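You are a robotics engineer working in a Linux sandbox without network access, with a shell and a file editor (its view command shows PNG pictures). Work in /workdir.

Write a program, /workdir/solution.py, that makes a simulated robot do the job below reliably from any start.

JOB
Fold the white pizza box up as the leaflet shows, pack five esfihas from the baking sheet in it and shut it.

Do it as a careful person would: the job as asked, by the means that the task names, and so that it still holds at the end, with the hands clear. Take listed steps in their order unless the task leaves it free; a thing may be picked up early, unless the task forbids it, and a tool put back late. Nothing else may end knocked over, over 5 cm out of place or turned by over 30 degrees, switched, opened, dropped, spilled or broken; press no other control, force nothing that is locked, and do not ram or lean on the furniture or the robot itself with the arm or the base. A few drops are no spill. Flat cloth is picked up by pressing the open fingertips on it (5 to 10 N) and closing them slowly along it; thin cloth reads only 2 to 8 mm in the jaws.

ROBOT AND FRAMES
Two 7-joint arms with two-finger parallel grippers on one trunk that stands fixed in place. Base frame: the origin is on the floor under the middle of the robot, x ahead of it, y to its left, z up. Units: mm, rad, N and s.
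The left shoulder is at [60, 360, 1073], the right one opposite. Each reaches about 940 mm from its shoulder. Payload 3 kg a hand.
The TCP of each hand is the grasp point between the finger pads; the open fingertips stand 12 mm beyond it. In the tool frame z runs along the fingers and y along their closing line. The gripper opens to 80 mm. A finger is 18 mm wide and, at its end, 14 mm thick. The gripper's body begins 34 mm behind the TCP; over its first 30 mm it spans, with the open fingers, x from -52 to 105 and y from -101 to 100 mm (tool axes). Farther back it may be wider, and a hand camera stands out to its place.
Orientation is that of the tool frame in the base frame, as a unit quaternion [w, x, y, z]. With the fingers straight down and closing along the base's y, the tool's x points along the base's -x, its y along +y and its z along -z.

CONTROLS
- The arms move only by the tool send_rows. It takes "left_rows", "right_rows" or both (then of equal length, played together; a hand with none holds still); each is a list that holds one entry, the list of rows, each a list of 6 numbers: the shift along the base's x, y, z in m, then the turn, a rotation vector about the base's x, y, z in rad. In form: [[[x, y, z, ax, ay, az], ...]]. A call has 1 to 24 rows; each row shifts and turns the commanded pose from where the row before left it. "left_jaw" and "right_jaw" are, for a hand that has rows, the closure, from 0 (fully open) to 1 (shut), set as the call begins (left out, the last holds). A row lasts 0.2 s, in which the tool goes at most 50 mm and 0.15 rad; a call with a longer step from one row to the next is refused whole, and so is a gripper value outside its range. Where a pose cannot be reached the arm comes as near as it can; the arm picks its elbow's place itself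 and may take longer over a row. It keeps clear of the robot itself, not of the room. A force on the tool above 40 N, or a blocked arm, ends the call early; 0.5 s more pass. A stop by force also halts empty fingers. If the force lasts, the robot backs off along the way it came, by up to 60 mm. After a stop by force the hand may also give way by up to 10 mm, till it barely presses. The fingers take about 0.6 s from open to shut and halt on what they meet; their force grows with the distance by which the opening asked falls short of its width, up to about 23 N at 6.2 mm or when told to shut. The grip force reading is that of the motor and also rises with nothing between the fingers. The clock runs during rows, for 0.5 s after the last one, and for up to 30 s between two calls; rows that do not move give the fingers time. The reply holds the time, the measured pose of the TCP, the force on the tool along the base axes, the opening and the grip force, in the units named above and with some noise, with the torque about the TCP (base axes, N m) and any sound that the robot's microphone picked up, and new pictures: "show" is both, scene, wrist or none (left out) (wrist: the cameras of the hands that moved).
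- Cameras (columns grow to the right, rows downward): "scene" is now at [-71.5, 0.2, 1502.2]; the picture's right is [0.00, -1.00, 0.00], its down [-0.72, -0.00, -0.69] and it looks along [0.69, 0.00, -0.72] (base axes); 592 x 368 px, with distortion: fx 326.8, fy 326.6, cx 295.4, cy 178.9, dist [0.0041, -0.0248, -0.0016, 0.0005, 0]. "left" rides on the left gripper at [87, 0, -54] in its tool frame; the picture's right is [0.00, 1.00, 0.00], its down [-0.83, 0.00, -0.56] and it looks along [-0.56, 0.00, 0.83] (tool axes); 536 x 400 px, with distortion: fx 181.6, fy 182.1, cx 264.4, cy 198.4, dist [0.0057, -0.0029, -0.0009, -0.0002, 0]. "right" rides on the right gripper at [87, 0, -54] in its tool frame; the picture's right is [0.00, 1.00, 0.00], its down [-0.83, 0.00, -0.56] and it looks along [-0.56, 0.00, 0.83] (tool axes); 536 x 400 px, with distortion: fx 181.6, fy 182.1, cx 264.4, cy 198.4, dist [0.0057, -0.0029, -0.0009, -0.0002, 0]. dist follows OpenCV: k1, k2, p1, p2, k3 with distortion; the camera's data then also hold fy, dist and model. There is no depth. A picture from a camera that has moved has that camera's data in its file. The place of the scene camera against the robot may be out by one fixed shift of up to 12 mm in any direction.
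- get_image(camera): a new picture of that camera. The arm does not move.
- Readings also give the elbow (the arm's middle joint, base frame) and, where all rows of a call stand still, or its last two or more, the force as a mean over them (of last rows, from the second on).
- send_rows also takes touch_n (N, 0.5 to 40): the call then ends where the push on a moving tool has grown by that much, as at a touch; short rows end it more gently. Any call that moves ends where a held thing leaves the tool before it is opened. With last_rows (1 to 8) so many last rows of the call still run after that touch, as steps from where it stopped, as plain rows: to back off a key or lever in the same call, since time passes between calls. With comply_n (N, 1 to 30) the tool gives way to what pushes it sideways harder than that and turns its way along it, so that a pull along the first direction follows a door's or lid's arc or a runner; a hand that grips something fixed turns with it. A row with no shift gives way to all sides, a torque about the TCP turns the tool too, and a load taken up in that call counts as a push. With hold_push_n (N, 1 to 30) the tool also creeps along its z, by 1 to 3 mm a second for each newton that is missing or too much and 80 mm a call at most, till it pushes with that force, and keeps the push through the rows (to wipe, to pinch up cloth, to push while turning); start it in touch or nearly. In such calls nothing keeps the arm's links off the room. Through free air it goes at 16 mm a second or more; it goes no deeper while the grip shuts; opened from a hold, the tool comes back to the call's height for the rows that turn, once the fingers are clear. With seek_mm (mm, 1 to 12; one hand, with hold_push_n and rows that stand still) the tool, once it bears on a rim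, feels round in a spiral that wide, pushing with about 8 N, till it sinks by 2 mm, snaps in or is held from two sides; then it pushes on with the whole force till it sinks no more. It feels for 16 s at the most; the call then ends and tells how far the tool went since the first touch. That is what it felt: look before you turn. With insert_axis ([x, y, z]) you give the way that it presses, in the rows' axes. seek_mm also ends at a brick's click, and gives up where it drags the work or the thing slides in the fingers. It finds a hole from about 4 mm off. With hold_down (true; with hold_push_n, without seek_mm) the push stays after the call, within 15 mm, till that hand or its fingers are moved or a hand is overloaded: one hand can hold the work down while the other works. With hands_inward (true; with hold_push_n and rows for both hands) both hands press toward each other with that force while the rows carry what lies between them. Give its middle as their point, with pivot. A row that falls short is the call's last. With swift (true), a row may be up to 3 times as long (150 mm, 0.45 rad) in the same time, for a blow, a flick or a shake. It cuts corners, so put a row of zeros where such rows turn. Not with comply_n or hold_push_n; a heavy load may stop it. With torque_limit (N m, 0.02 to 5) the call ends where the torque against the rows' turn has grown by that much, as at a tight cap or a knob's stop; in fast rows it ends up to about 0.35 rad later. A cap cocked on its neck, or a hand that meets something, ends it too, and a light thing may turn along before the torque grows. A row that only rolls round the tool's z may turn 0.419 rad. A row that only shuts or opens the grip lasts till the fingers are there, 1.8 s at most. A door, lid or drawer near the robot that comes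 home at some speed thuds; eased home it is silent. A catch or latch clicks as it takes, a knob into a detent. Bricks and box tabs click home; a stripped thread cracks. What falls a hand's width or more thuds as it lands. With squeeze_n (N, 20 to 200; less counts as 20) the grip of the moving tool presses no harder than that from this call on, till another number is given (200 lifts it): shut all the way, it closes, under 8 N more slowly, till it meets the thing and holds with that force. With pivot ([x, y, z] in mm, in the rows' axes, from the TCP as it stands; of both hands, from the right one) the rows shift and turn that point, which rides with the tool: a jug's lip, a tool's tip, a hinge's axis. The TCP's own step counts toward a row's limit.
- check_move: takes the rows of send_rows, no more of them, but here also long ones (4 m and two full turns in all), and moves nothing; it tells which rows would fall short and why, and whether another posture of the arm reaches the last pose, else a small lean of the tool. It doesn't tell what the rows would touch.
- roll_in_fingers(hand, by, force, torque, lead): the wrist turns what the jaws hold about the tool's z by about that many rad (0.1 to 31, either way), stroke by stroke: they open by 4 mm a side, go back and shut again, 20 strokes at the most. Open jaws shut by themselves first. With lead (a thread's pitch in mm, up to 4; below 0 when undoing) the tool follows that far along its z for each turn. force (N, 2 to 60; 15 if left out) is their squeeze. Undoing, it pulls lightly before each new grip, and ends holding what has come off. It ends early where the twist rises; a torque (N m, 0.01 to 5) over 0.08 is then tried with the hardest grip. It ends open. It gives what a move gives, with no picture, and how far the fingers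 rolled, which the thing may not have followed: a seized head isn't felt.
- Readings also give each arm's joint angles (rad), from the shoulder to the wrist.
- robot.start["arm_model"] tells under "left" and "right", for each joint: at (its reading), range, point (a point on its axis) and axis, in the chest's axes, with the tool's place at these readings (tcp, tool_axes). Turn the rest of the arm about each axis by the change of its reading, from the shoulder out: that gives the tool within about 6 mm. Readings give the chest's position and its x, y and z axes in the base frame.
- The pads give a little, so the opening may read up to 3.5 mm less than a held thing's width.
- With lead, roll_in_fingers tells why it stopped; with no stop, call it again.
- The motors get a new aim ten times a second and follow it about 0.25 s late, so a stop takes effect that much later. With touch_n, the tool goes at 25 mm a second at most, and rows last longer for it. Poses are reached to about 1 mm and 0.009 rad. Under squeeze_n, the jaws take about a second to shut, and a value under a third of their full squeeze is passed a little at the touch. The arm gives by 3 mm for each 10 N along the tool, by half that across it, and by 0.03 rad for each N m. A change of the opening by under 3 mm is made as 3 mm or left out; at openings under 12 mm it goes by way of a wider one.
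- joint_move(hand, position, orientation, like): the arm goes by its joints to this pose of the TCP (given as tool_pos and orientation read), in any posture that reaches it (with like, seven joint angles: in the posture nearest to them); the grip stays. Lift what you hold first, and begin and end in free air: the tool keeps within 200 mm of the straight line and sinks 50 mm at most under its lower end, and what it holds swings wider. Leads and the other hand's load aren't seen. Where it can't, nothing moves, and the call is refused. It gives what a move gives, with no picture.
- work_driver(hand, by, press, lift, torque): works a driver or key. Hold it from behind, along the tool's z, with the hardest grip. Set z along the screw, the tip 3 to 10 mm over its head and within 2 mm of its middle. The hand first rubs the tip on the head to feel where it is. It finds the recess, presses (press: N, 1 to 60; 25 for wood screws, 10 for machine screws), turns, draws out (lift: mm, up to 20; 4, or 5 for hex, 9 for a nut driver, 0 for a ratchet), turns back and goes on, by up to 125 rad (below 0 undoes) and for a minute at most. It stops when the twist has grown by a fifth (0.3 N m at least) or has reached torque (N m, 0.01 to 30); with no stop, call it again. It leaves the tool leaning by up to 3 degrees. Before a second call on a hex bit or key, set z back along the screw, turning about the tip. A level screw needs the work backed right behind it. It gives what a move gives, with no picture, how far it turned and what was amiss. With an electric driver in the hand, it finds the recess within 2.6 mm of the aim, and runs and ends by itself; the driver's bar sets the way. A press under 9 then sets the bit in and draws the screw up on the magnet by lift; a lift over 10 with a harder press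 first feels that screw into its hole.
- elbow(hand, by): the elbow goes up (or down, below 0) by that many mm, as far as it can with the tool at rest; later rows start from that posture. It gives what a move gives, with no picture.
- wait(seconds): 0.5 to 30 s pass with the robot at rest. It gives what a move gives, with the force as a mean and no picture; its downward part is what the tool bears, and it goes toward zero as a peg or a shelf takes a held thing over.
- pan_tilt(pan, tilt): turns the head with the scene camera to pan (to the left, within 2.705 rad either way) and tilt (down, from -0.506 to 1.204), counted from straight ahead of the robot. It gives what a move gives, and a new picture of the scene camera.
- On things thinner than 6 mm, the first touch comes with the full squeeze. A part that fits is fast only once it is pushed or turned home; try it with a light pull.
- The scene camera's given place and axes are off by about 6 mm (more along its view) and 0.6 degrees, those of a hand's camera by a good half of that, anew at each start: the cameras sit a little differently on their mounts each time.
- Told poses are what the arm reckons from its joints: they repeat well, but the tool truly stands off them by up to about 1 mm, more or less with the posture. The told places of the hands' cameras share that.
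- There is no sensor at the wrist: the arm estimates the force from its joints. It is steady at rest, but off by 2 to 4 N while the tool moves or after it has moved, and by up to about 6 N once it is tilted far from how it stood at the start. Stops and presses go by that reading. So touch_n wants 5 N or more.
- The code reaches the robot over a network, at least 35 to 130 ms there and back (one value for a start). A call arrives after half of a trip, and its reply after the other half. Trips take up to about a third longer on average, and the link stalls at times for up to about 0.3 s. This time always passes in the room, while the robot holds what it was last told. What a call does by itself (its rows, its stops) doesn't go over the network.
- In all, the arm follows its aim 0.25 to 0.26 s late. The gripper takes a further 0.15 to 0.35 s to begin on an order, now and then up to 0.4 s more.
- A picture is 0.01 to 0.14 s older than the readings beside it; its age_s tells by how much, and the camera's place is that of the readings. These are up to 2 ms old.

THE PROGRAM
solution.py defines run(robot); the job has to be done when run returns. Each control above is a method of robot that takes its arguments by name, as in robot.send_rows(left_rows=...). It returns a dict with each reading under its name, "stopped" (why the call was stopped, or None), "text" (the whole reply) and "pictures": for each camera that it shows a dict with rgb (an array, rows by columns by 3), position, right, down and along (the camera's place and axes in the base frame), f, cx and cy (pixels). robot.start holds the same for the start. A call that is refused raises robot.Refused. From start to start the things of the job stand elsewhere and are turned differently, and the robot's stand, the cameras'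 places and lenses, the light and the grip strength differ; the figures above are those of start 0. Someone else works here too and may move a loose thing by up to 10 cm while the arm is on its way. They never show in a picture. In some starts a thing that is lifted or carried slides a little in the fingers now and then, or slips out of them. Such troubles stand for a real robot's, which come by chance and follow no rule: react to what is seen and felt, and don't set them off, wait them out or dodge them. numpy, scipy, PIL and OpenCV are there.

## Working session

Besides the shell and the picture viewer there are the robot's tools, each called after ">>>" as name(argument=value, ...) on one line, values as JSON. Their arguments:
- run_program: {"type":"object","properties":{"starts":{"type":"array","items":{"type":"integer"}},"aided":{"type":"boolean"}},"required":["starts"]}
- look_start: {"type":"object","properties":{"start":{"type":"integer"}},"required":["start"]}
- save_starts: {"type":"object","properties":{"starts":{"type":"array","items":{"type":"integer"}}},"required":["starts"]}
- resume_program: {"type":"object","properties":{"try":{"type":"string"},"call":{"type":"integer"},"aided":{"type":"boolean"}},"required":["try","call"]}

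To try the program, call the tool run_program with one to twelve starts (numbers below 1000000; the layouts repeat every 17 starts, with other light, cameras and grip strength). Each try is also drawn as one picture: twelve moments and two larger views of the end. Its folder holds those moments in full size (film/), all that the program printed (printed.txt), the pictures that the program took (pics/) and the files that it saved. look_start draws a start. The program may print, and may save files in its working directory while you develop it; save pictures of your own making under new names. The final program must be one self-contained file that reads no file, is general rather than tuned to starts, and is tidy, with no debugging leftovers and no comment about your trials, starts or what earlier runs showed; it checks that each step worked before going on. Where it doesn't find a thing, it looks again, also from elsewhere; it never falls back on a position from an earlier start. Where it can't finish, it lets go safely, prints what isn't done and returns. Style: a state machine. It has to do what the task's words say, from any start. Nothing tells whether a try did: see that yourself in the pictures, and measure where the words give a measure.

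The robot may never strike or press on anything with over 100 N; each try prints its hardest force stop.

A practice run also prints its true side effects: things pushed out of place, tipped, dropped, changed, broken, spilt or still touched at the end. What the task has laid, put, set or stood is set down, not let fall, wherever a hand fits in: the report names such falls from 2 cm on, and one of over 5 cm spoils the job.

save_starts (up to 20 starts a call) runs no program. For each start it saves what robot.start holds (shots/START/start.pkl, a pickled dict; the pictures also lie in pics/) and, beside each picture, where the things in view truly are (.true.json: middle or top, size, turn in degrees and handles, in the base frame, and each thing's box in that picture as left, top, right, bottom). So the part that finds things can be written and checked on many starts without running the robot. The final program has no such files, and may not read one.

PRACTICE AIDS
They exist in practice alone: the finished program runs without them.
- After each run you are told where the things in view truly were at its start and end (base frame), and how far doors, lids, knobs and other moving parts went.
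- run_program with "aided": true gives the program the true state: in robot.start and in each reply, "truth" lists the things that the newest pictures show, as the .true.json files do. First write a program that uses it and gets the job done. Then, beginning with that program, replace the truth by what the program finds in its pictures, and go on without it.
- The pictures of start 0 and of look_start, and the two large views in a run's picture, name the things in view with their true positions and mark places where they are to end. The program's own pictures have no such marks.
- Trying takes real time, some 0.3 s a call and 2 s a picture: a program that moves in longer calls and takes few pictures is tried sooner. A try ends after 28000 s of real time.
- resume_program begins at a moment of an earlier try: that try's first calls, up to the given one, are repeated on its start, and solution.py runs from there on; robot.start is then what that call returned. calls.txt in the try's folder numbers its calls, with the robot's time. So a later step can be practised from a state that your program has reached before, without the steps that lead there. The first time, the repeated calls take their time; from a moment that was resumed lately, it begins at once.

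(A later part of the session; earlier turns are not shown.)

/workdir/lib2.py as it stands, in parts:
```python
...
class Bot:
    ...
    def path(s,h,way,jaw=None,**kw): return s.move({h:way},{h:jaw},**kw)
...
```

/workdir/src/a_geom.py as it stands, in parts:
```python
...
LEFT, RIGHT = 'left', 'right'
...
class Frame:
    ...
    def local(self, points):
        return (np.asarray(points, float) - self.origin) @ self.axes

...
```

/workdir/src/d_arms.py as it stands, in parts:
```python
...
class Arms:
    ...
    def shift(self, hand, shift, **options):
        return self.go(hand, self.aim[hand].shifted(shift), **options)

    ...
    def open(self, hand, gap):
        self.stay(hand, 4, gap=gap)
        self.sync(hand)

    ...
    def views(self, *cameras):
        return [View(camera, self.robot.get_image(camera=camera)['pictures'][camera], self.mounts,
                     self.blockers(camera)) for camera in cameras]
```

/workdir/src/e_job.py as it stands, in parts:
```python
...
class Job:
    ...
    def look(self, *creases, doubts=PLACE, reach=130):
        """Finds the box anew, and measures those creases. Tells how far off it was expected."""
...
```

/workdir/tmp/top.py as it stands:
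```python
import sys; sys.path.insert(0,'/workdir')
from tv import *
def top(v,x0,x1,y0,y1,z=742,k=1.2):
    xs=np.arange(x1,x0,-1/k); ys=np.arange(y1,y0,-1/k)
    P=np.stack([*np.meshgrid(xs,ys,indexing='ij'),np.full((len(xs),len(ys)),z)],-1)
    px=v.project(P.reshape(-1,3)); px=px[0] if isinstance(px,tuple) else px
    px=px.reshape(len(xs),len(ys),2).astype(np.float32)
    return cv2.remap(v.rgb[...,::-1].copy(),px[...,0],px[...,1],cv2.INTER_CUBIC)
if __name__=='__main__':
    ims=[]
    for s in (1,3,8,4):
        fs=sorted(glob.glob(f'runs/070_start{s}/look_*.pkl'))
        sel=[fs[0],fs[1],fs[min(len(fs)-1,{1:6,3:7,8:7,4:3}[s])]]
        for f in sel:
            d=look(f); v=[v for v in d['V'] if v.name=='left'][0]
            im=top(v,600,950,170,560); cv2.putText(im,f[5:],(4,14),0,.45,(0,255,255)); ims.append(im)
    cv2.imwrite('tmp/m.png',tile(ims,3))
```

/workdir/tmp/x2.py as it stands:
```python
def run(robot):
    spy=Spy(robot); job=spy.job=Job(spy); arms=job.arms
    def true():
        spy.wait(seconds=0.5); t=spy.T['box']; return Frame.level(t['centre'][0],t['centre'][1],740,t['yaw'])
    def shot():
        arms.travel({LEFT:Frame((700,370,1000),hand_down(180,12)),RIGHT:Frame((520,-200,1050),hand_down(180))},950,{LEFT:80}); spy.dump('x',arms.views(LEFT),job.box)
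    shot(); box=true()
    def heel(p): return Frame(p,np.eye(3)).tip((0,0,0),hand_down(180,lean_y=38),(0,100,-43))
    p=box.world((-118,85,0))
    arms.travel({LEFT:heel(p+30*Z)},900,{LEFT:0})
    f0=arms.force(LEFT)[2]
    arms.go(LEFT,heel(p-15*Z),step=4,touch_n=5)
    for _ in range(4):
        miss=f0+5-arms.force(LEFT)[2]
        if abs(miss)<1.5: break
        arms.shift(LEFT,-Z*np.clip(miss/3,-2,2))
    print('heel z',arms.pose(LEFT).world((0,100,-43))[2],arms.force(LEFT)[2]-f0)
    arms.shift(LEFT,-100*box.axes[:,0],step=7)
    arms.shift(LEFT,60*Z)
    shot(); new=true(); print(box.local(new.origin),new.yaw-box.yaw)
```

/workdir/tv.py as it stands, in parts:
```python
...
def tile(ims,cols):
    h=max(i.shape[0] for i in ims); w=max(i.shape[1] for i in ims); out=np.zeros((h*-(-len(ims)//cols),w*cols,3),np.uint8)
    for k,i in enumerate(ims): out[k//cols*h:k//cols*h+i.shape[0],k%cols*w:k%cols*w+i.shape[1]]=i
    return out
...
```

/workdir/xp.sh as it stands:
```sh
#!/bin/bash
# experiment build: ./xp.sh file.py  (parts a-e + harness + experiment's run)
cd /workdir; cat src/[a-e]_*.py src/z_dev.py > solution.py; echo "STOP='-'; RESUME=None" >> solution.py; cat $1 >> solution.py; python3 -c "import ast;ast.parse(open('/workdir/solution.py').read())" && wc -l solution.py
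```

>>> run_program(starts=[1,3,8], aided=true)

```text
start 1: the program ran to its end; ended at 19 s after 12 calls; force stops 0; side effects: check towel was pushed out of place; picture: runs/072_start1/film.png
truly, at the start (base frame, mm): white pizza box middle [642.0, 258.0, 745.0], turned -32.0 degrees; esfiha middle [672.0, -180.0, 753.0], turned 145.0 degrees; white pizza box inside top [643.0, 259.0, 747.0], turned -32.0 degrees; esfiha middle [556.0, -63.0, 753.0], turned -135.0 degrees; esfiha middle [614.0, -122.0, 753.0], turned 5.0 degrees; esfiha middle [524.0, -150.0, 753.0], turned -65.0 degrees; esfiha middle [584.0, -211.0, 753.0], turned 75.0 degrees; white pizza box front wall middle [578.0, 153.0, 745.0], turned to -0.0 degrees (shut 90.0, open 0.0); white pizza box wall top middle [566.0, 133.0, 745.0], turned to -0.0 degrees (shut 90.0, open 0.0); white pizza box inner wall middle [553.0, 113.0, 745.0], turned to -0.0 degrees (shut 90.0, open 0.0); white pizza box right front ear middle [677.0, 91.0, 749.0], turned to -0.0 degrees (shut 90.0, open 0.0); white pizza box left front ear middle [478.0, 213.0, 742.0], turned to 0.2 degrees (shut 90.0, open 0.0); white pizza box right side middle [742.0, 196.0, 749.0], turned to -0.0 degrees (shut 90.0, open 0.0); white pizza box left side middle [543.0, 319.0, 742.0], turned to 0.1 degrees (shut 90.0, open 0.0); baking sheet middle [584.0, -151.0, 745.0], turned -135.0 degrees; white pizza box back wall middle [706.0, 362.0, 746.0], turned to 0.0 degrees (shut 90.0, open 0.0)
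truly, at the end (base frame, mm): white pizza box middle [560.0, 306.0, 745.0], turned -33.0 degrees; esfiha middle [672.0, -180.0, 753.0], turned 145.0 degrees; white pizza box inside top [561.0, 307.0, 746.0], turned -33.0 degrees; esfiha middle [556.0, -63.0, 753.0], turned -135.0 degrees; esfiha middle [614.0, -122.0, 753.0], turned 5.0 degrees; esfiha middle [524.0, -150.0, 753.0], turned -65.0 degrees; esfiha middle [584.0, -211.0, 753.0], turned 75.0 degrees; white pizza box right back ear middle [725.0, 344.0, 748.0], turned to -0.0 degrees (shut 90.0, open 0.0); white pizza box back wall middle [627.0, 409.0, 745.0], turned to 0.7 degrees (shut 90.0, open 0.0); checked towel middle [814.0, 331.0, 758.0], its own corners [[753.0, 434.0, 746.0], [827.0, 457.0, 741.0], [890.0, 401.0, 742.0], [780.0, 210.0, 761.0]], 25% lying open; white pizza box right lid wing middle [783.0, 450.0, 749.0], turned to -0.0 degrees (shut 90.0, open 0.0); white pizza box right side middle [659.0, 242.0, 748.0], turned to -0.0 degrees (shut 90.0, open 0.0); white pizza box lid middle [691.0, 507.0, 746.0], turned to -0.2 degrees (shut 90.0, open 0.0); baking sheet middle [584.0, -151.0, 745.0], turned -135.0 degrees; white pizza box left back ear middle [529.0, 472.0, 742.0], turned to 0.1 degrees (shut 90.0, open 0.0); white pizza box left lid wing middle [602.0, 568.0, 743.0], turned to -0.0 degrees (shut 90.0, open 0.0)
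truly, parts that move: white pizza box front wall turns from 90 (shut) to 0 (open) degrees: -0 at the start, -0 to -0 on the way, 0 at the end; white pizza box wall top turns from 90 (shut) to 0 (open) degrees: -0 at the start, -0 to -0 on the way, -0 at the end; white pizza box inner wall turns from 90 (shut) to 0 (open) degrees: -0 at the start, -0 to -0 on the way, -0 at the end; white pizza box right front ear turns from 90 (shut) to 0 (open) degrees: -0 at the start, -0 to -0 on the way, -0 at the end; white pizza box left front ear turns from 90 (shut) to 0 (open) degrees: 0.2 at the start, 0.2 to 0.2 on the way, 0.2 at the end; white pizza box right side turns from 90 (shut) to 0 (open) degrees: -0 at the start, -0 to -0 on the way, -0 at the end; white pizza box left side turns from 90 (shut) to 0 (open) degrees: 0.1 at the start, 0.1 to 1.7 on the way, 1.7 at the end; white pizza box back wall turns from 90 (shut) to 0 (open) degrees: 0 at the start, 0 to 0.7 on the way, 0.7 at the end
heel z 745.6306932732977 4.6
[-95.   -2.7   0. ] -1.0

start 3: the program ran to its end; ended at 19 s after 12 calls; force stops 0; side effects: check towel was pushed out of place; picture: runs/072_start3/film.png
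truly, at the start (base frame, mm): white pizza box middle [639.0, 300.0, 742.0], turned -15.0 degrees; esfiha middle [696.0, -39.0, 753.0], turned 107.0 degrees; white pizza box inside top [640.0, 301.0, 744.0], turned -15.0 degrees; esfiha middle [552.0, 5.0, 753.0], turned -43.0 degrees; esfiha middle [539.0, -87.0, 753.0], turned 27.0 degrees; esfiha middle [634.0, 30.0, 753.0], turned 177.0 degrees; esfiha middle [617.0, -63.0, 753.0], turned -113.0 degrees; white pizza box left front ear middle [493.0, 211.0, 742.0], turned to 0.0 degrees (shut 90.0, open 0.0); white pizza box left side middle [526.0, 331.0, 742.0], turned to 0.0 degrees (shut 90.0, open 0.0); white pizza box front wall middle [607.0, 182.0, 742.0], turned to -0.0 degrees (shut 90.0, open 0.0); white pizza box wall top middle [600.0, 159.0, 742.0], turned to -0.0 degrees (shut 90.0, open 0.0); white pizza box inner wall middle [594.0, 136.0, 742.0], turned to -0.0 degrees (shut 90.0, open 0.0); baking sheet middle [605.0, -23.0, 745.0], turned 107.0 degrees; white pizza box left back ear middle [559.0, 448.0, 742.0], turned to -0.0 degrees (shut 90.0, open 0.0); white pizza box back wall middle [672.0, 418.0, 742.0], turned to -0.0 degrees (shut 90.0, open 0.0); white pizza box right front ear middle [719.0, 149.0, 742.0], turned to -0.0 degrees (shut 90.0, open 0.0)
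truly, at the end (base frame, mm): white pizza box middle [556.0, 322.0, 742.0], turned -16.0 degrees; esfiha middle [696.0, -39.0, 753.0], turned 107.0 degrees; white pizza box inside top [556.0, 324.0, 743.0], turned -16.0 degrees; esfiha middle [552.0, 5.0, 753.0], turned -43.0 degrees; esfiha middle [539.0, -87.0, 753.0], turned 27.0 degrees; esfiha middle [634.0, 30.0, 753.0], turned 177.0 degrees; esfiha middle [617.0, -63.0, 753.0], turned -113.0 degrees; white pizza box right back ear middle [701.0, 407.0, 742.0], turned to -0.0 degrees (shut 90.0, open 0.0); white pizza box right side middle [668.0, 290.0, 742.0], turned to -0.0 degrees (shut 90.0, open 0.0); checked towel middle [813.0, 419.0, 758.0], its own corners [[763.0, 501.0, 741.0], [838.0, 532.0, 741.0], [892.0, 487.0, 742.0], [764.0, 315.0, 765.0]], 24% lying open; white pizza box back wall middle [589.0, 440.0, 742.0], turned to 0.3 degrees (shut 90.0, open 0.0); white pizza box right lid wing middle [726.0, 525.0, 742.0], turned to 0.0 degrees (shut 90.0, open 0.0); white pizza box lid middle [621.0, 552.0, 742.0], turned to -0.3 degrees (shut 90.0, open 0.0); white pizza box right front ear middle [634.0, 171.0, 742.0], turned to -0.0 degrees (shut 90.0, open 0.0); white pizza box front wall middle [522.0, 205.0, 742.0], turned to 0.0 degrees (shut 90.0, open 0.0); white pizza box left back ear middle [477.0, 471.0, 742.0], turned to 0.3 degrees (shut 90.0, open 0.0)
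truly, parts that move: white pizza box left front ear turns from 90 (shut) to 0 (open) degrees: 0 at the start, 0 to 0 on the way, 0 at the end; white pizza box left side turns from 90 (shut) to 0 (open) degrees: 0 at the start, 0 to 0.2 on the way, 0.1 at the end; white pizza box front wall turns from 90 (shut) to 0 (open) degrees: -0 at the start, -0 to -0 on the way, 0 at the end; white pizza box wall top turns from 90 (shut) to 0 (open) degrees: -0 at the start, -0 to -0 on the way, -0 at the end; white pizza box inner wall turns from 90 (shut) to 0 (open) degrees: -0 at the start, -0 to -0 on the way, -0 at the end; white pizza box left back ear turns from 90 (shut) to 0 (open) degrees: -0 at the start, -0 to 0.3 on the way, 0.3 at the end; white pizza box back wall turns from 90 (shut) to 0 (open) degrees: -0 at the start, -0 to 0.3 on the way, 0.3 at the end; white pizza box right front ear turns from 90 (shut) to 0 (open) degrees: -0 at the start, -0 to -0 on the way, -0 at the end
heel z 745.330502566525 3.8
[-85.9  -0.2   0. ] -1.0000000000000018

start 8: the program ran to its end; ended at 20 s after 13 calls; force stops 0; side effects: check towel was pushed out of place; picture: runs/072_start8/film.png
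truly, at the start (base frame, mm): white pizza box middle [708.0, 203.0, 742.0], turned -5.0 degrees; esfiha middle [583.0, -205.0, 753.0], turned 54.0 degrees; white pizza box inside top [708.0, 204.0, 744.0], turned -5.0 degrees; esfiha middle [609.0, -56.0, 753.0], turned -156.0 degrees; esfiha middle [642.0, -131.0, 753.0], turned -16.0 degrees; esfiha middle [676.0, -206.0, 753.0], turned 124.0 degrees; esfiha middle [548.0, -126.0, 753.0], turned -86.0 degrees; white pizza box left side middle [591.0, 213.0, 742.0], turned to 0.0 degrees (shut 90.0, open 0.0); baking sheet middle [604.0, -148.0, 745.0], turned -156.0 degrees; white pizza box left front ear middle [580.0, 90.0, 742.0], turned to 0.0 degrees (shut 90.0, open 0.0); white pizza box left back ear middle [603.0, 334.0, 742.0], turned to -0.0 degrees (shut 90.0, open 0.0); white pizza box front wall middle [697.0, 81.0, 742.0], turned to -0.0 degrees (shut 90.0, open 0.0); white pizza box back wall middle [719.0, 324.0, 742.0], turned to -0.0 degrees (shut 90.0, open 0.0); white pizza box wall top middle [694.0, 57.0, 742.0], turned to -0.0 degrees (shut 90.0, open 0.0); white pizza box inner wall middle [692.0, 34.0, 742.0], turned to -0.0 degrees (shut 90.0, open 0.0); white pizza box right side middle [825.0, 192.0, 742.0], turned to -0.0 degrees (shut 90.0, open 0.0)
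truly, at the end (base frame, mm): white pizza box middle [618.0, 211.0, 742.0], turned -6.0 degrees; esfiha middle [583.0, -205.0, 753.0], turned 54.0 degrees; white pizza box inside top [618.0, 212.0, 743.0], turned -6.0 degrees; esfiha middle [609.0, -56.0, 753.0], turned -156.0 degrees; esfiha middle [642.0, -131.0, 753.0], turned -16.0 degrees; esfiha middle [676.0, -206.0, 753.0], turned 124.0 degrees; esfiha middle [548.0, -126.0, 753.0], turned -86.0 degrees; white pizza box right back ear middle [746.0, 320.0, 742.0], turned to -0.0 degrees (shut 90.0, open 0.0); white pizza box back wall middle [630.0, 332.0, 742.0], turned to 0.2 degrees (shut 90.0, open 0.0); white pizza box right lid wing middle [750.0, 440.0, 742.0], turned to 0.0 degrees (shut 90.0, open 0.0); white pizza box lid middle [642.0, 449.0, 742.0], turned to -0.3 degrees (shut 90.0, open 0.0); checked towel middle [864.0, 363.0, 758.0], its own corners [[801.0, 445.0, 741.0], [874.0, 480.0, 741.0], [937.0, 437.0, 742.0], [824.0, 256.0, 765.0]], 24% lying open; white pizza box right side middle [734.0, 199.0, 742.0], turned to -0.0 degrees (shut 90.0, open 0.0); white pizza box left back ear middle [514.0, 343.0, 742.0], turned to 0.2 degrees (shut 90.0, open 0.0); white pizza box left lid wing middle [535.0, 462.0, 742.0], turned to 0.0 degrees (shut 90.0, open 0.0); baking sheet middle [604.0, -148.0, 745.0], turned -156.0 degrees
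truly, parts that move: white pizza box left side turns from 90 (shut) to 0 (open) degrees: 0 at the start, 0 to 0.2 on the way, 0.1 at the end; white pizza box left front ear turns from 90 (shut) to 0 (open) degrees: 0 at the start, 0 to 0 on the way, 0 at the end; white pizza box left back ear turns from 90 (shut) to 0 (open) degrees: -0 at the start, -0 to 0.2 on the way, 0.2 at the end; white pizza box front wall turns from 90 (shut) to 0 (open) degrees: -0 at the start, -0 to -0 on the way, -0 at the end; white pizza box back wall turns from 90 (shut) to 0 (open) degrees: -0 at the start, -0 to 0.2 on the way, 0.2 at the end; white pizza box wall top turns from 90 (shut) to 0 (open) degrees: -0 at the start, -0 to -0 on the way, -0 at the end; white pizza box inner wall turns from 90 (shut) to 0 (open) degrees: -0 at the start, -0 to -0 on the way, -0 at the end; white pizza box right side turns from 90 (shut) to 0 (open) degrees: -0 at the start, -0 to -0 on the way, -0 at the end
heel z 745.6968962823712 4.2
[-90.4   0.1   0. ] -1.0000000000000009
```

```bash
cd /workdir && cat > tmp/tw.py <<'E'
import sys; sys.path.insert(0,'/workdir/tmp'); sys.path.insert(0,'/workdir')
from top import *
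ims=[]
for r in sys.argv[1:]:
    fs=sorted(glob.glob(f'runs/{r}/look_*.pkl'))
    for f in (fs[0],fs[-1]):
        d=look(f); v=d['V'][0]; im=top(v,660,1000,180,560,k=1.25); cv2.putText(im,f[5:],(4,14),0,.45,(0,255,255)); ims.append(im)
        t=d['T'].get('checked towel'); print(f,t)
cv2.imwrite('tmp/m.png',tile([ims[i] for i in list(range(0,len(ims),2))+list(range(1,len(ims),2))],len(ims)//2))
E
python3 tmp/tw.py 072_start1 072_start3 072_start8
```

```text
runs/072_start1/look_002.pkl {'name': 'checked towel', 'centre': [874.0, 300.0, 760.0], 'corners': [[982.0, 273.0, 752.0], [900.0, 405.0, 745.0], [787.0, 342.0, 756.0], [815.0, 211.0, 766.0]], 'top_z': 803.0, 'own_corners': [[831.0, 391.0, 745.0], [900.0, 405.0, 745.0], [951.0, 364.0, 742.0], [815.0, 211.0, 766.0]], 'lies_open': 0.21}
runs/072_start1/look_011.pkl {'name': 'checked towel', 'centre': [814.0, 331.0, 758.0], 'corners': [[918.0, 305.0, 757.0], [827.0, 457.0, 741.0], [708.0, 385.0, 757.0], [780.0, 210.0, 761.0]], 'top_z': 799.0, 'own_corners': [[753.0, 434.0, 746.0], [827.0, 457.0, 741.0], [890.0, 401.0, 742.0], [780.0, 210.0, 761.0]], 'lies_open': 0.25}
runs/072_start3/look_002.pkl {'name': 'checked towel', 'centre': [874.0, 400.0, 760.0], 'corners': [[982.0, 374.0, 753.0], [897.0, 506.0, 741.0], [792.0, 449.0, 764.0], [817.0, 311.0, 766.0]], 'top_z': 804.0, 'own_corners': [[828.0, 491.0, 742.0], [897.0, 506.0, 741.0], [950.0, 464.0, 742.0], [817.0, 311.0, 766.0]], 'lies_open': 0.21}
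runs/072_start3/look_011.pkl {'name': 'checked towel', 'centre': [813.0, 419.0, 758.0], 'corners': [[916.0, 366.0, 745.0], [838.0, 532.0, 741.0], [707.0, 458.0, 740.0], [764.0, 315.0, 765.0]], 'top_z': 801.0, 'own_corners': [[763.0, 501.0, 741.0], [838.0, 532.0, 741.0], [892.0, 487.0, 742.0], [764.0, 315.0, 765.0]], 'lies_open': 0.24}
runs/072_start8/look_002.pkl None
runs/072_start8/look_012.pkl {'name': 'checked towel', 'centre': [864.0, 363.0, 758.0], 'corners': [[973.0, 319.0, 745.0], [874.0, 480.0, 741.0], [755.0, 392.0, 740.0], [824.0, 256.0, 765.0]], 'top_z': 801.0, 'own_corners': [[801.0, 445.0, 741.0], [874.0, 480.0, 741.0], [937.0, 437.0, 742.0], [824.0, 256.0, 765.0]], 'lies_open': 0.24}
```

View /workdir/tmp/m.png

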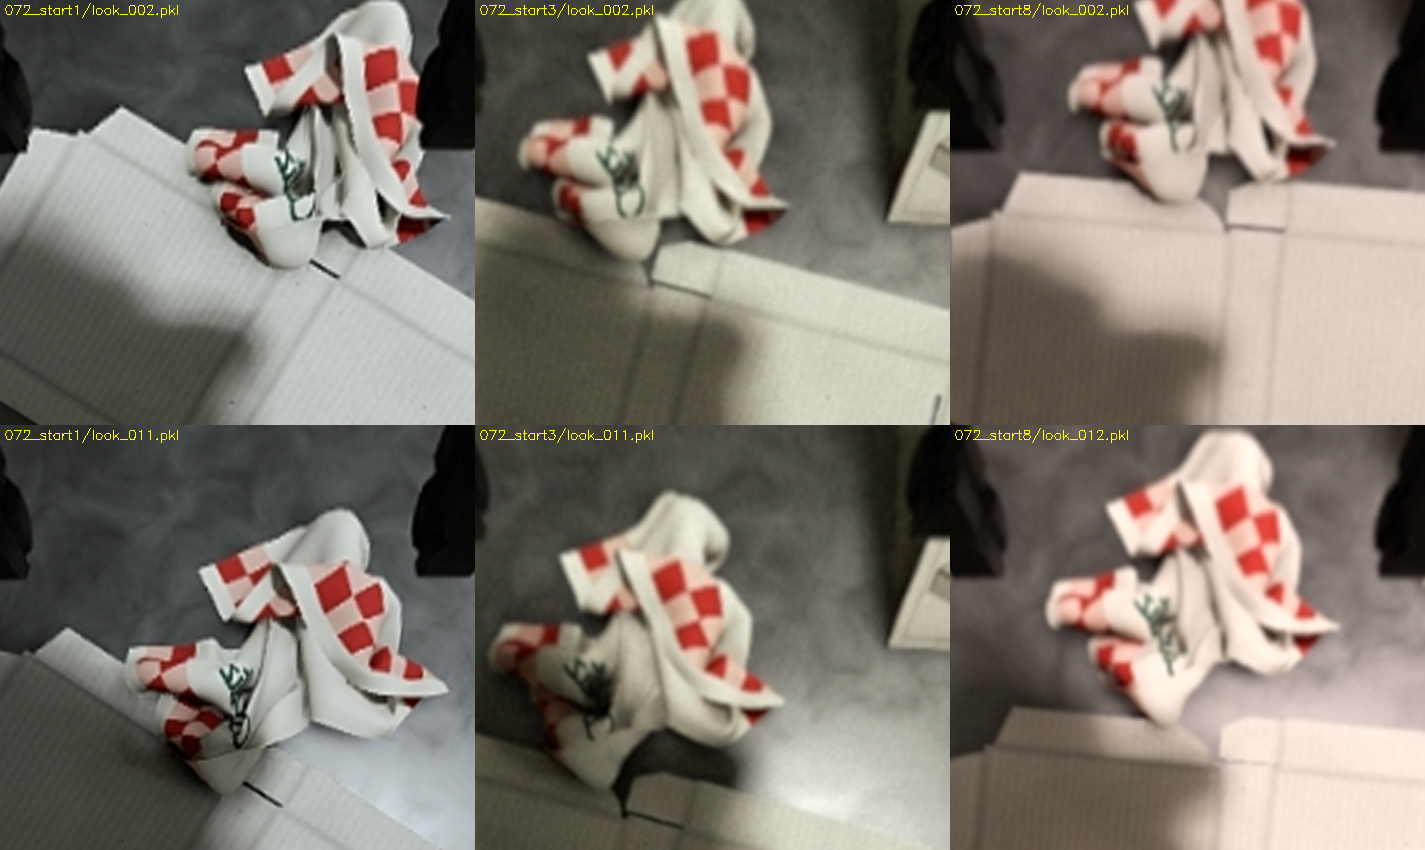

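```bash
cd /workdir
python3 - <<'E'
s=open('/workdir/tmp/x2.py').read()
s=s.replace("""    arms.shift(LEFT,-100*box.axes[:,0],step=7)
""","""    def tow():
        arms.views('scene'); arms.views(LEFT); t=spy.T.get('checked towel'); b=spy.T['box']['centre']
        print('%.0f'%box.local(b)[0],None if t is None else np.rint(box.local(t['centre'])[:2]),end='; ')
    tow()
    for i in range(5):
        arms.shift(LEFT,-18*box.axes[:,0],step=0.4); tow()
""")
open('/workdir/tmp/x2.py','w').write(s)
E
./xp.sh tmp/x2.py
```

```text
1766 solution.py
```

>>> run_program(starts=[1,3], aided=true)

```text
start 1: the program ran to its end; ended at 71 s after 34 calls; force stops 0; side effects: none; picture: runs/073_start1/film.png
truly, at the start (base frame, mm): white pizza box middle [642.0, 258.0, 745.0], turned -32.0 degrees; esfiha middle [672.0, -180.0, 753.0], turned 145.0 degrees; white pizza box inside top [643.0, 259.0, 747.0], turned -32.0 degrees; esfiha middle [556.0, -63.0, 753.0], turned -135.0 degrees; esfiha middle [614.0, -122.0, 753.0], turned 5.0 degrees; esfiha middle [524.0, -150.0, 753.0], turned -65.0 degrees; esfiha middle [584.0, -211.0, 753.0], turned 75.0 degrees; white pizza box front wall middle [578.0, 153.0, 745.0], turned to -0.0 degrees (shut 90.0, open 0.0); white pizza box wall top middle [566.0, 133.0, 745.0], turned to -0.0 degrees (shut 90.0, open 0.0); white pizza box inner wall middle [553.0, 113.0, 745.0], turned to -0.0 degrees (shut 90.0, open 0.0); white pizza box right front ear middle [677.0, 91.0, 749.0], turned to -0.0 degrees (shut 90.0, open 0.0); white pizza box left front ear middle [478.0, 213.0, 742.0], turned to 0.2 degrees (shut 90.0, open 0.0); white pizza box right side middle [742.0, 196.0, 749.0], turned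 to -0.0 degrees (shut 90.0, open 0.0); white pizza box left side middle [543.0, 319.0, 742.0], turned to 0.1 degrees (shut 90.0, open 0.0); baking sheet middle [584.0, -151.0, 745.0], turned -135.0 degrees; white pizza box back wall middle [706.0, 362.0, 746.0], turned to 0.0 degrees (shut 90.0, open 0.0)
truly, at the end (base frame, mm): white pizza box middle [567.0, 299.0, 744.0], turned -36.0 degrees; esfiha middle [672.0, -180.0, 753.0], turned 145.0 degrees; white pizza box inside top [568.0, 300.0, 746.0], turned -36.0 degrees; esfiha middle [556.0, -63.0, 753.0], turned -135.0 degrees; esfiha middle [614.0, -122.0, 753.0], turned 5.0 degrees; esfiha middle [524.0, -150.0, 753.0], turned -65.0 degrees; esfiha middle [584.0, -211.0, 753.0], turned 75.0 degrees; white pizza box right back ear middle [734.0, 328.0, 747.0], turned to -1.0 degrees (shut 90.0, open 0.0); white pizza box back wall middle [640.0, 398.0, 745.0], turned to 0.7 degrees (shut 90.0, open 0.0); white pizza box right lid wing middle [797.0, 431.0, 748.0], turned to -0.0 degrees (shut 90.0, open 0.0); checked towel middle [835.0, 320.0, 758.0], its own corners [[769.0, 420.0, 746.0], [848.0, 449.0, 743.0], [916.0, 386.0, 742.0], [792.0, 206.0, 762.0]], 25% lying open; white pizza box lid middle [709.0, 492.0, 745.0], turned to -0.5 degrees (shut 90.0, open 0.0); white pizza box right side middle [662.0, 230.0, 747.0], turned to -0.0 degrees (shut 90.0, open 0.0); white pizza box left back ear middle [545.0, 466.0, 742.0], turned to 0.2 degrees (shut 90.0, open 0.0); baking sheet middle [584.0, -151.0, 745.0], turned -135.0 degrees; white pizza box left lid wing middle [623.0, 558.0, 742.0], turned to 0.1 degrees (shut 90.0, open 0.0)
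truly, parts that move: white pizza box front wall turns from 90 (shut) to 0 (open) degrees: -0 at the start, -0 to 0.2 on the way, 0.2 at the end; white pizza box wall top turns from 90 (shut) to 0 (open) degrees: -0 at the start, -0 to -0 on the way, -0 at the end; white pizza box inner wall turns from 90 (shut) to 0 (open) degrees: -0 at the start, -0 to -0 on the way, -0 at the end; white pizza box right front ear turns from 90 (shut) to 0 (open) degrees: -0 at the start, -0 to -0 on the way, -0 at the end; white pizza box left front ear turns from 90 (shut) to 0 (open) degrees: 0.2 at the start, 0.2 to 0.3 on the way, 0.3 at the end; white pizza box right side turns from 90 (shut) to 0 (open) degrees: -0 at the start, -0 to -0 on the way, -0 at the end; white pizza box left side turns from 90 (shut) to 0 (open) degrees: 0.1 at the start, 0.1 to 1.9 on the way, 1.5 at the end; white pizza box back wall turns from 90 (shut) to 0 (open) degrees: 0 at the start, 0 to 0.9 on the way, 0.7 at the end
heel z 745.6985197483573 4.1000000000000005
1 [174. 159.]; -15 [174. 159.]; -33 [174. 159.]; -49 [174. 159.]; -69 [174. 159.]; -85 [174. 159.]; [-85.3  -5.    0. ] -4.0

start 3: the program ran to its end; ended at 70 s after 33 calls; force stops 0; side effects: none; picture: runs/073_start3/film.png
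truly, at the start (base frame, mm): white pizza box middle [639.0, 300.0, 742.0], turned -15.0 degrees; esfiha middle [696.0, -39.0, 753.0], turned 107.0 degrees; white pizza box inside top [640.0, 301.0, 744.0], turned -15.0 degrees; esfiha middle [552.0, 5.0, 753.0], turned -43.0 degrees; esfiha middle [539.0, -87.0, 753.0], turned 27.0 degrees; esfiha middle [634.0, 30.0, 753.0], turned 177.0 degrees; esfiha middle [617.0, -63.0, 753.0], turned -113.0 degrees; white pizza box left front ear middle [493.0, 211.0, 742.0], turned to 0.0 degrees (shut 90.0, open 0.0); white pizza box left side middle [526.0, 331.0, 742.0], turned to 0.0 degrees (shut 90.0, open 0.0); white pizza box front wall middle [607.0, 182.0, 742.0], turned to -0.0 degrees (shut 90.0, open 0.0); white pizza box wall top middle [600.0, 159.0, 742.0], turned to -0.0 degrees (shut 90.0, open 0.0); white pizza box inner wall middle [594.0, 136.0, 742.0], turned to -0.0 degrees (shut 90.0, open 0.0); baking sheet middle [605.0, -23.0, 745.0], turned 107.0 degrees; white pizza box left back ear middle [559.0, 448.0, 742.0], turned to -0.0 degrees (shut 90.0, open 0.0); white pizza box back wall middle [672.0, 418.0, 742.0], turned to -0.0 degrees (shut 90.0, open 0.0); white pizza box right front ear middle [719.0, 149.0, 742.0], turned to -0.0 degrees (shut 90.0, open 0.0)
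truly, at the end (base frame, mm): white pizza box middle [547.0, 319.0, 741.0], turned -17.0 degrees; esfiha middle [696.0, -39.0, 753.0], turned 107.0 degrees; white pizza box inside top [547.0, 321.0, 743.0], turned -17.0 degrees; esfiha middle [552.0, 5.0, 753.0], turned -43.0 degrees; esfiha middle [539.0, -87.0, 753.0], turned 27.0 degrees; esfiha middle [634.0, 30.0, 753.0], turned 177.0 degrees; esfiha middle [617.0, -63.0, 753.0], turned -113.0 degrees; white pizza box right back ear middle [695.0, 400.0, 742.0], turned to 0.0 degrees (shut 90.0, open 0.0); white pizza box right side middle [659.0, 284.0, 741.0], turned to -0.0 degrees (shut 90.0, open 0.0); white pizza box back wall middle [584.0, 436.0, 741.0], turned to -0.0 degrees (shut 90.0, open 0.0); checked towel middle [874.0, 400.0, 760.0], its own corners [[827.0, 491.0, 743.0], [897.0, 506.0, 741.0], [950.0, 464.0, 742.0], [816.0, 311.0, 766.0]], 21% lying open; white pizza box right lid wing middle [722.0, 518.0, 742.0], turned to 0.2 degrees (shut 90.0, open 0.0); white pizza box lid middle [619.0, 548.0, 741.0], turned to 0.0 degrees (shut 90.0, open 0.0); white pizza box right front ear middle [621.0, 166.0, 741.0], turned to 0.0 degrees (shut 90.0, open 0.0); white pizza box left back ear middle [472.0, 470.0, 742.0], turned to 0.1 degrees (shut 90.0, open 0.0); white pizza box front wall middle [510.0, 203.0, 742.0], turned to 0.0 degrees (shut 90.0, open 0.0)
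truly, parts that move: white pizza box left front ear turns from 90 (shut) to 0 (open) degrees: 0 at the start, 0 to 0 on the way, 0 at the end; white pizza box left side turns from 90 (shut) to 0 (open) degrees: 0 at the start, 0 to 0.2 on the way, 0 at the end; white pizza box front wall turns from 90 (shut) to 0 (open) degrees: -0 at the start, -0 to -0 on the way, 0 at the end; white pizza box wall top turns from 90 (shut) to 0 (open) degrees: -0 at the start, -0 to -0 on the way, -0 at the end; white pizza box inner wall turns from 90 (shut) to 0 (open) degrees: -0 at the start, -0 to -0 on the way, -0 at the end; white pizza box left back ear turns from 90 (shut) to 0 (open) degrees: -0 at the start, -0 to 0.1 on the way, 0.1 at the end; white pizza box back wall turns from 90 (shut) to 0 (open) degrees: -0 at the start, -0 to 0.3 on the way, -0 at the end; white pizza box right front ear turns from 90 (shut) to 0 (open) degrees: -0 at the start, -0 to -0 on the way, 0 at the end
heel z 745.3308053821413 3.6
0 [201. 157.]; -18 [201. 157.]; -38 [201. 157.]; -56 [201. 157.]; -74 [201. 157.]; -94 [201. 157.]; [-93.8  -5.5   0. ] -2.0000000000000053
```

```bash
cd /workdir
for s in 13 4; do echo == $s; awk '/STATE near_side/{p=1} p' runs/070_start$s/log.txt | cut -c1-250 | head -64; done
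```

```text
== 13
STATE near_side at call 70 t=163 table 739.4 edge [408.7   0. ] sheet [ 638.2 -156.     5.2] clock 02:35
  71 near_side:1161 R[-151    0   40] F[0 1 2] g71.8/0 |   
LOOK 73 err [-0.1  0.1 -1.3 -0.1] agr 0.85 n2 5s 
  74 near_side:1166 R[-107    0    8] F[0 1 2] g71.8/0 |   
  75 close_on:980 R[-105    0   10] F[1 2 7] g3.1/28 | NS=31 box 504 220 741 y0 t0  
  76 near_side:1171 R[-67   0  21] F[2 1 3] g2.7/28 | NS=106 box 523 220 743 y0 t1  
  77 near_side:1171 R[-81   0  19] F[-1  1  2] g2.7/28 | NS=54  
STATE far_side at call 77 t=183 table 739.4 edge [408.7   0. ] sheet [ 638.2 -156.     5.2] clock 03:15
  78 far_side:1186 L[142 128 206] F[1 0 0] g80.0/0 |   
  79 far_side:1187 R[-63 -78  90] F[-1  1  3] g2.7/28 J5=-2.9,0.6 | BW=-3 NS=28 box 538 221 815 y45 t3  
LOOK 80 err [ 1.3 -0.2 -1.5  0.2] agr 0.88 n1 1s 
  81 far_side:1195 L[156   0  75] F[-1 -1 -1] g80.0/0 |   
  82 far_side:1196 L[106   0  77] F[-1 -1  1] g80.0/0 |   
  83 close_on:980 L[104   0  78] F[-3 -1  2] g2.7/29 | FS=40  
  84 far_side:1201 L[103  -1  52] F[-3  0  1] g2.7/28 R[-111    0   49] F[0 0 0] g2.7/28 J5=-2.8,0.6 | NS=36 FS=58 box 540 221 780 y45 t1 stopped in row 6 (right hand): the force on the tool passed its limit at 40 N (the readings are from after the 
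SETBACK far_side stopped in row 6 (right hand): the force on the tool passed its limit at 40 N (the readings are from after the stop); the commanded pose is now the measured one JL [-0.1  0.6  0.1  1.9  0.4  1.  -1. ] JR [ 0.4  0.7  0.5  2.  -2.8  0.
  85 let_go:1005 L[102   1  51] F[-1  1  1] g39.8/0 | FS=28  
  86 let_go:1006 L[134   1 108] F[1 0 0] g39.8/0 | NS=29 box 539 221 768 y45 t6  
  87 back_off:1014 R[-109    1   17] F[-1  1  2] g2.7/28 J5=-2.4,0.2 | BW=-0 NS=52 box 538 221 742 y45 t0  
  88 let_go:1005 R[-105    1   21] F[6 1 9] g37.8/0 J5=-2.4,0.2 |   
  89 let_go:1006 R[-149    1   67] F[0 1 1] g39.8/0 J5=-2.4,0.2 |   
STATE regroup at call 89 t=204 table 739.4 edge [408.7   0. ] sheet [ 638.2 -156.     5.2] clock 04:06
  90 regroup:1062 R[-149    1  240] F[-1  2  0] g39.8/0 |   
  91 UNWIND right [ 1.4  0.3 -0.7  2.   0.5  0.8  0. ] 
  92 regroup:1062 L[171 197 299] F[-1 -2  0] g79.6/0 R[-129 -103  218] F[ 0 -1  0] g79.6/0 |   
LOOK 94 err [ 0.1 -0.5 -1.3  0.1] agr 0.66 n2 7s FS 29/28? NS 51/52 
STATE far_side at call 94 t=211 table 739.4 edge [408.7   0. ] sheet [ 638.2 -156.     5.2] clock 04:26
  95 take_side:974 R[-113   -1   90] F[ 2 -2  3] g51.9/0 |   
  96 take_side:975 R[-112    0   25] F[2 2 1] g51.9/0 |   
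  97 take_side:976 R[-97   0  18] F[0 1 3] g51.9/0 |   
  98 close_on:980 R[-92   1  25] F[ 5  1 15] g2.3/28 | NS=87 box 542 225 741 y45 t0  
  99 far_side:1186 L[179  -1 207] F[1 1 0] g79.6/0 |   
  100 far_side:1187 R[-112    0   89] F[-1  1  2] g2.3/28 J5=-2.8,0.7 | BW=-2 NS=28 box 542 224 810 y45 t3  
LOOK 101 err [ 0.8  0.3 -1.1  0.1] agr 0.84 n1 1s 
  102 far_side:1195 L[157   1  68] F[ 0 -1 -1] g79.6/0 |   
  103 far_side:1196 L[107   0  71] F[ 0 -1 -1] g79.6/0 |   
  104 close_on:980 L[105   0  71] F[-4 -1  0] g2.7/28 | FS=42  
  105 far_side:1201 L[102   0  50] F[-2 -1  0] g2.7/28 R[-116   -1   47] F[2 2 2] g2.3/28 J5=-2.8,0.7 | NS=36 FS=59 box 543 224 776 y45 t2 stopped in row 6 (right hand): the force on the tool passed its limit at 40 N (the readings are from after the 
SETBACK far_side stopped in row 6 (right hand): the force on the tool passed its limit at 40 N (the readings are from after the stop); the commanded pose is now the measured one JL [-0.1  0.6  0.1  1.9  0.3  1.  -1. ] JR [-0.   1.   0.9  2.1 -2.8  0.
END 105 
== 4
STATE near_side at call 41 t=116 table 739.6 edge [409.4  -0.1] sheet [ 596.9 -108.    96.8] clock 01:01
  42 near_side:1161 R[-152    0   41] F[-1 -2  2] g71.8/0 |   
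LOOK 44 err [-0.4 -0.5 -1.1 -0.1] agr 0.87 n2 4s 
  45 near_side:1166 R[-107    1    7] F[-1 -2  2] g71.8/0 |   
  46 close_on:980 R[-106    0    8] F[ 1 -2  3] g7.4/20 | NS=18 box 505 222 743 y0 t1  
SETBACK near_side the right hand does not hold the card JL [-0.2 -0.1  0.   2.5  0.2  0.8 -1.9] JR [ 1.3  0.9 -0.1  1.7 -1.5  0.9  0.9]
  47 let_go:1005 L[ -3 189 211] F[-1  1  3] g80.0/0 |   
  48 let_go:1006 L[ -4 200 274] F[-1  0 -2] g80.0/0 | NS=23  
  49 let_go:1005 R[-106    0    7] F[ 0 -2  2] g40.6/0 | NS=6 box 501 222 742 y-1 t0  
  50 let_go:1006 R[-160   -1   44] F[ 1 -2  1] g40.6/0 |   
STATE regroup at call 50 t=137 table 739.6 edge [409.4  -0.1] sheet [ 596.9 -108.    96.8] clock 01:43
  51 regroup:1062 L[ -4 200 274] F[-1  1 -1] g80.0/0 R[-159   -1  112] F[ 0 -3  2] g80.0/0 |   
LOOK 53 err [-0.6 -0.5 -1.1  0.2] agr 0.83 n2 8s NS 7/6 
STATE overhang at call 53 t=138 table 739.6 edge [409.4  -0.1] sheet [ 596.9 -108.    96.8] clock 01:58
STATE near_side at call 53 t=138 table 739.6 edge [409.4  -0.1] sheet [ 596.9 -108.    96.8] clock 01:58
  54 near_side:1161 R[-152    0   41] F[-1 -2  2] g72.2/0 |   
LOOK 56 err [-0.7 -0.6 -1.1  0.2] agr 0.81 n2 4s 
  57 near_side:1166 R[-106    1    7] F[ 1 -3  2] g72.2/0 |   
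  58 close_on:980 R[-106    0    8] F[ 2 -3  3] g3.9/20 | NS=29 box 503 223 742 y0 t0  
  59 near_side:1171 R[-66   2  21] F[-1  0  0] g2.7/20 | NS=105 box 527 222 745 y-1 t2  
  60 near_side:1171 R[-81   1  18] F[ 1 -1  0] g2.7/20 | NS=54 box 524 222 744 y0 t1  
STATE far_side at call 60 t=162 table 739.6 edge [409.4  -0.1] sheet [ 596.9 -108.    96.8] clock 02:48
  61 far_side:1186 L[138 128 207] F[-2  0  0] g80.0/0 |   
  62 far_side:1187 R[-66 -79  90] F[ 1 -1  1] g2.7/20 J5=-2.9,0.6 | NS=27 BW=-3 box 536 219 818 y45 t3  
LOOK 63 err [ 0.3 -1.1 -3.  -0.2] agr 0.89 n1 1s 
  64 far_side:1195 L[156  -1  77] F[-2  1  1] g80.0/0 |   
  65 far_side:1196 L[106   0  77] F[-2  0  0] g80.0/0 |   
  66 close_on:980 L[106   0  78] F[-3  1  1] g7.4/20 | FS=24 box 536 220 820 y45 t2  
SETBACK far_side the left hand does not hold the card JL [-0.2  0.8  0.2  1.6  0.4  1.5 -1. ] JR [ 0.4  0.6  0.5  2.1 -2.9  0.6  1.1]
  67 let_go:1005 L[106   0  78] F[-2  2 -1] g40.6/0 | NS=29 FS=7  
  68 let_go:1006 L[157   1 119] F[-3  3 -1] g40.6/0 |   
  69 back_off:1014 R[-104    2   17] F[-1 -1  2] g2.7/20 J5=-2.4,0.2 | NS=51 BW=-0 box 536 220 744 y45 t1  
  70 let_go:1005 R[-101    2   21] F[5 0 8] g37.8/0 J5=-2.4,0.2 | box 536 220 742 y45 t0  
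  71 let_go:1006 R[-145    0   68] F[ 0 -1  2] g39.8/0 J5=-2.4,0.1 |   
STATE regroup at call 71 t=185 table 739.6 edge [409.4  -0.1] sheet [ 596.9 -108.    96.8] clock 03:44
  72 regroup:1062 R[-145    1  240] F[-1 -2  2] g39.8/0 |   
  73 UNWIND right [ 1.4  0.3 -0.7  2.   0.5  0.8  0. ] 
  74 regroup:1062 L[169 199 299] F[-2  1  1] g80.0/0 R[-128 -104  218] F[-1  0  1] g79.6/0 |   
LOOK 76 err [ 0.3 -0.8 -1.1 -0.2] agr 0.67 n2 9s FS 6/7? NS 50/51 
STATE far_side at call 76 t=193 table 739.6 edge [409.4  -0.1] sheet [ 596.9 -108.    96.8] clock 04:09
  77 take_side:974 R[-111    1   90] F[0 0 0] g51.9/0 |   
  78 take_side:975 R[-112    0   25] F[-1 -1  0] g51.9/0 |   
  79 take_side:976 R[-98   0  18] F[-1  0  1] g51.9/0 |   
  80 close_on:980 R[-95   0  24] F[1 1 9] g9.0/20 | NS=63 box 547 232 741 y45 t0  
SETBACK far_side the right hand does not hold the card JL [-0.3 -0.1 -0.   2.2  0.2  1.3 -0.4] JR [ 1.1  0.8 -0.3  1.8  0.3  0.6 -1.7]
  81 let_go:1005 L[167 199 298] F[-1  2  1] g80.0/0 |   
  82 let_go:1006 L[186 201 360] F[-2  0  1] g80.0/0 |   
  83 let_go:1005 R[-94   0  23] F[-1  0  1] g39.8/0 | NS=52 box 543 226 741 y45 t0  
  84 let_go:1006 R[-98   0  83] F[-1  0 -1] g39.8/0 |   
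STATE regroup at call 84 t=218 table 739.6 edge [409.4  -0.1] sheet [ 596.9 -108.    96.8] clock 04:45
  85 regroup:1062 L[ 92 104 300] F[-1  0  0] g80.0/0 R[-205 -199  219] F[1 0 2] g80.0/0 |   
LOOK 87 err [ 0.2 -1.2 -0.1 -0.2] agr 0.67 n2 9s FS 6/7 NS 55/52 
STATE far_side at call 87 t=223 table 739.6 edge [409.4  -0.1] sheet [ 596.9 -108.    96.8] clock 05:03
  88 take_side:974 R[-113   -1   90] F[-2  1  1] g51.9/0 |   
  89 take_side:975 R[-112    0   25] F[-2  0  1] g51.9/0 |   
  90 take_side:976 R[-96   0  18] F[-1  0  2] g51.9/0 |   
  91 close_on:980 R[-93   0  24] F[ 0  0 10] g8.6/20 | NS=65 box 554 237 741 y46 t0  
SETBACK far_side the right hand does not hold the card JL [-0.2 -0.1  0.1  2.2  0.2  1.2 -0.2] JR [ 1.1  0.8 -0.2  1.7  0.3  0.6 -1.6]
END 91 
```

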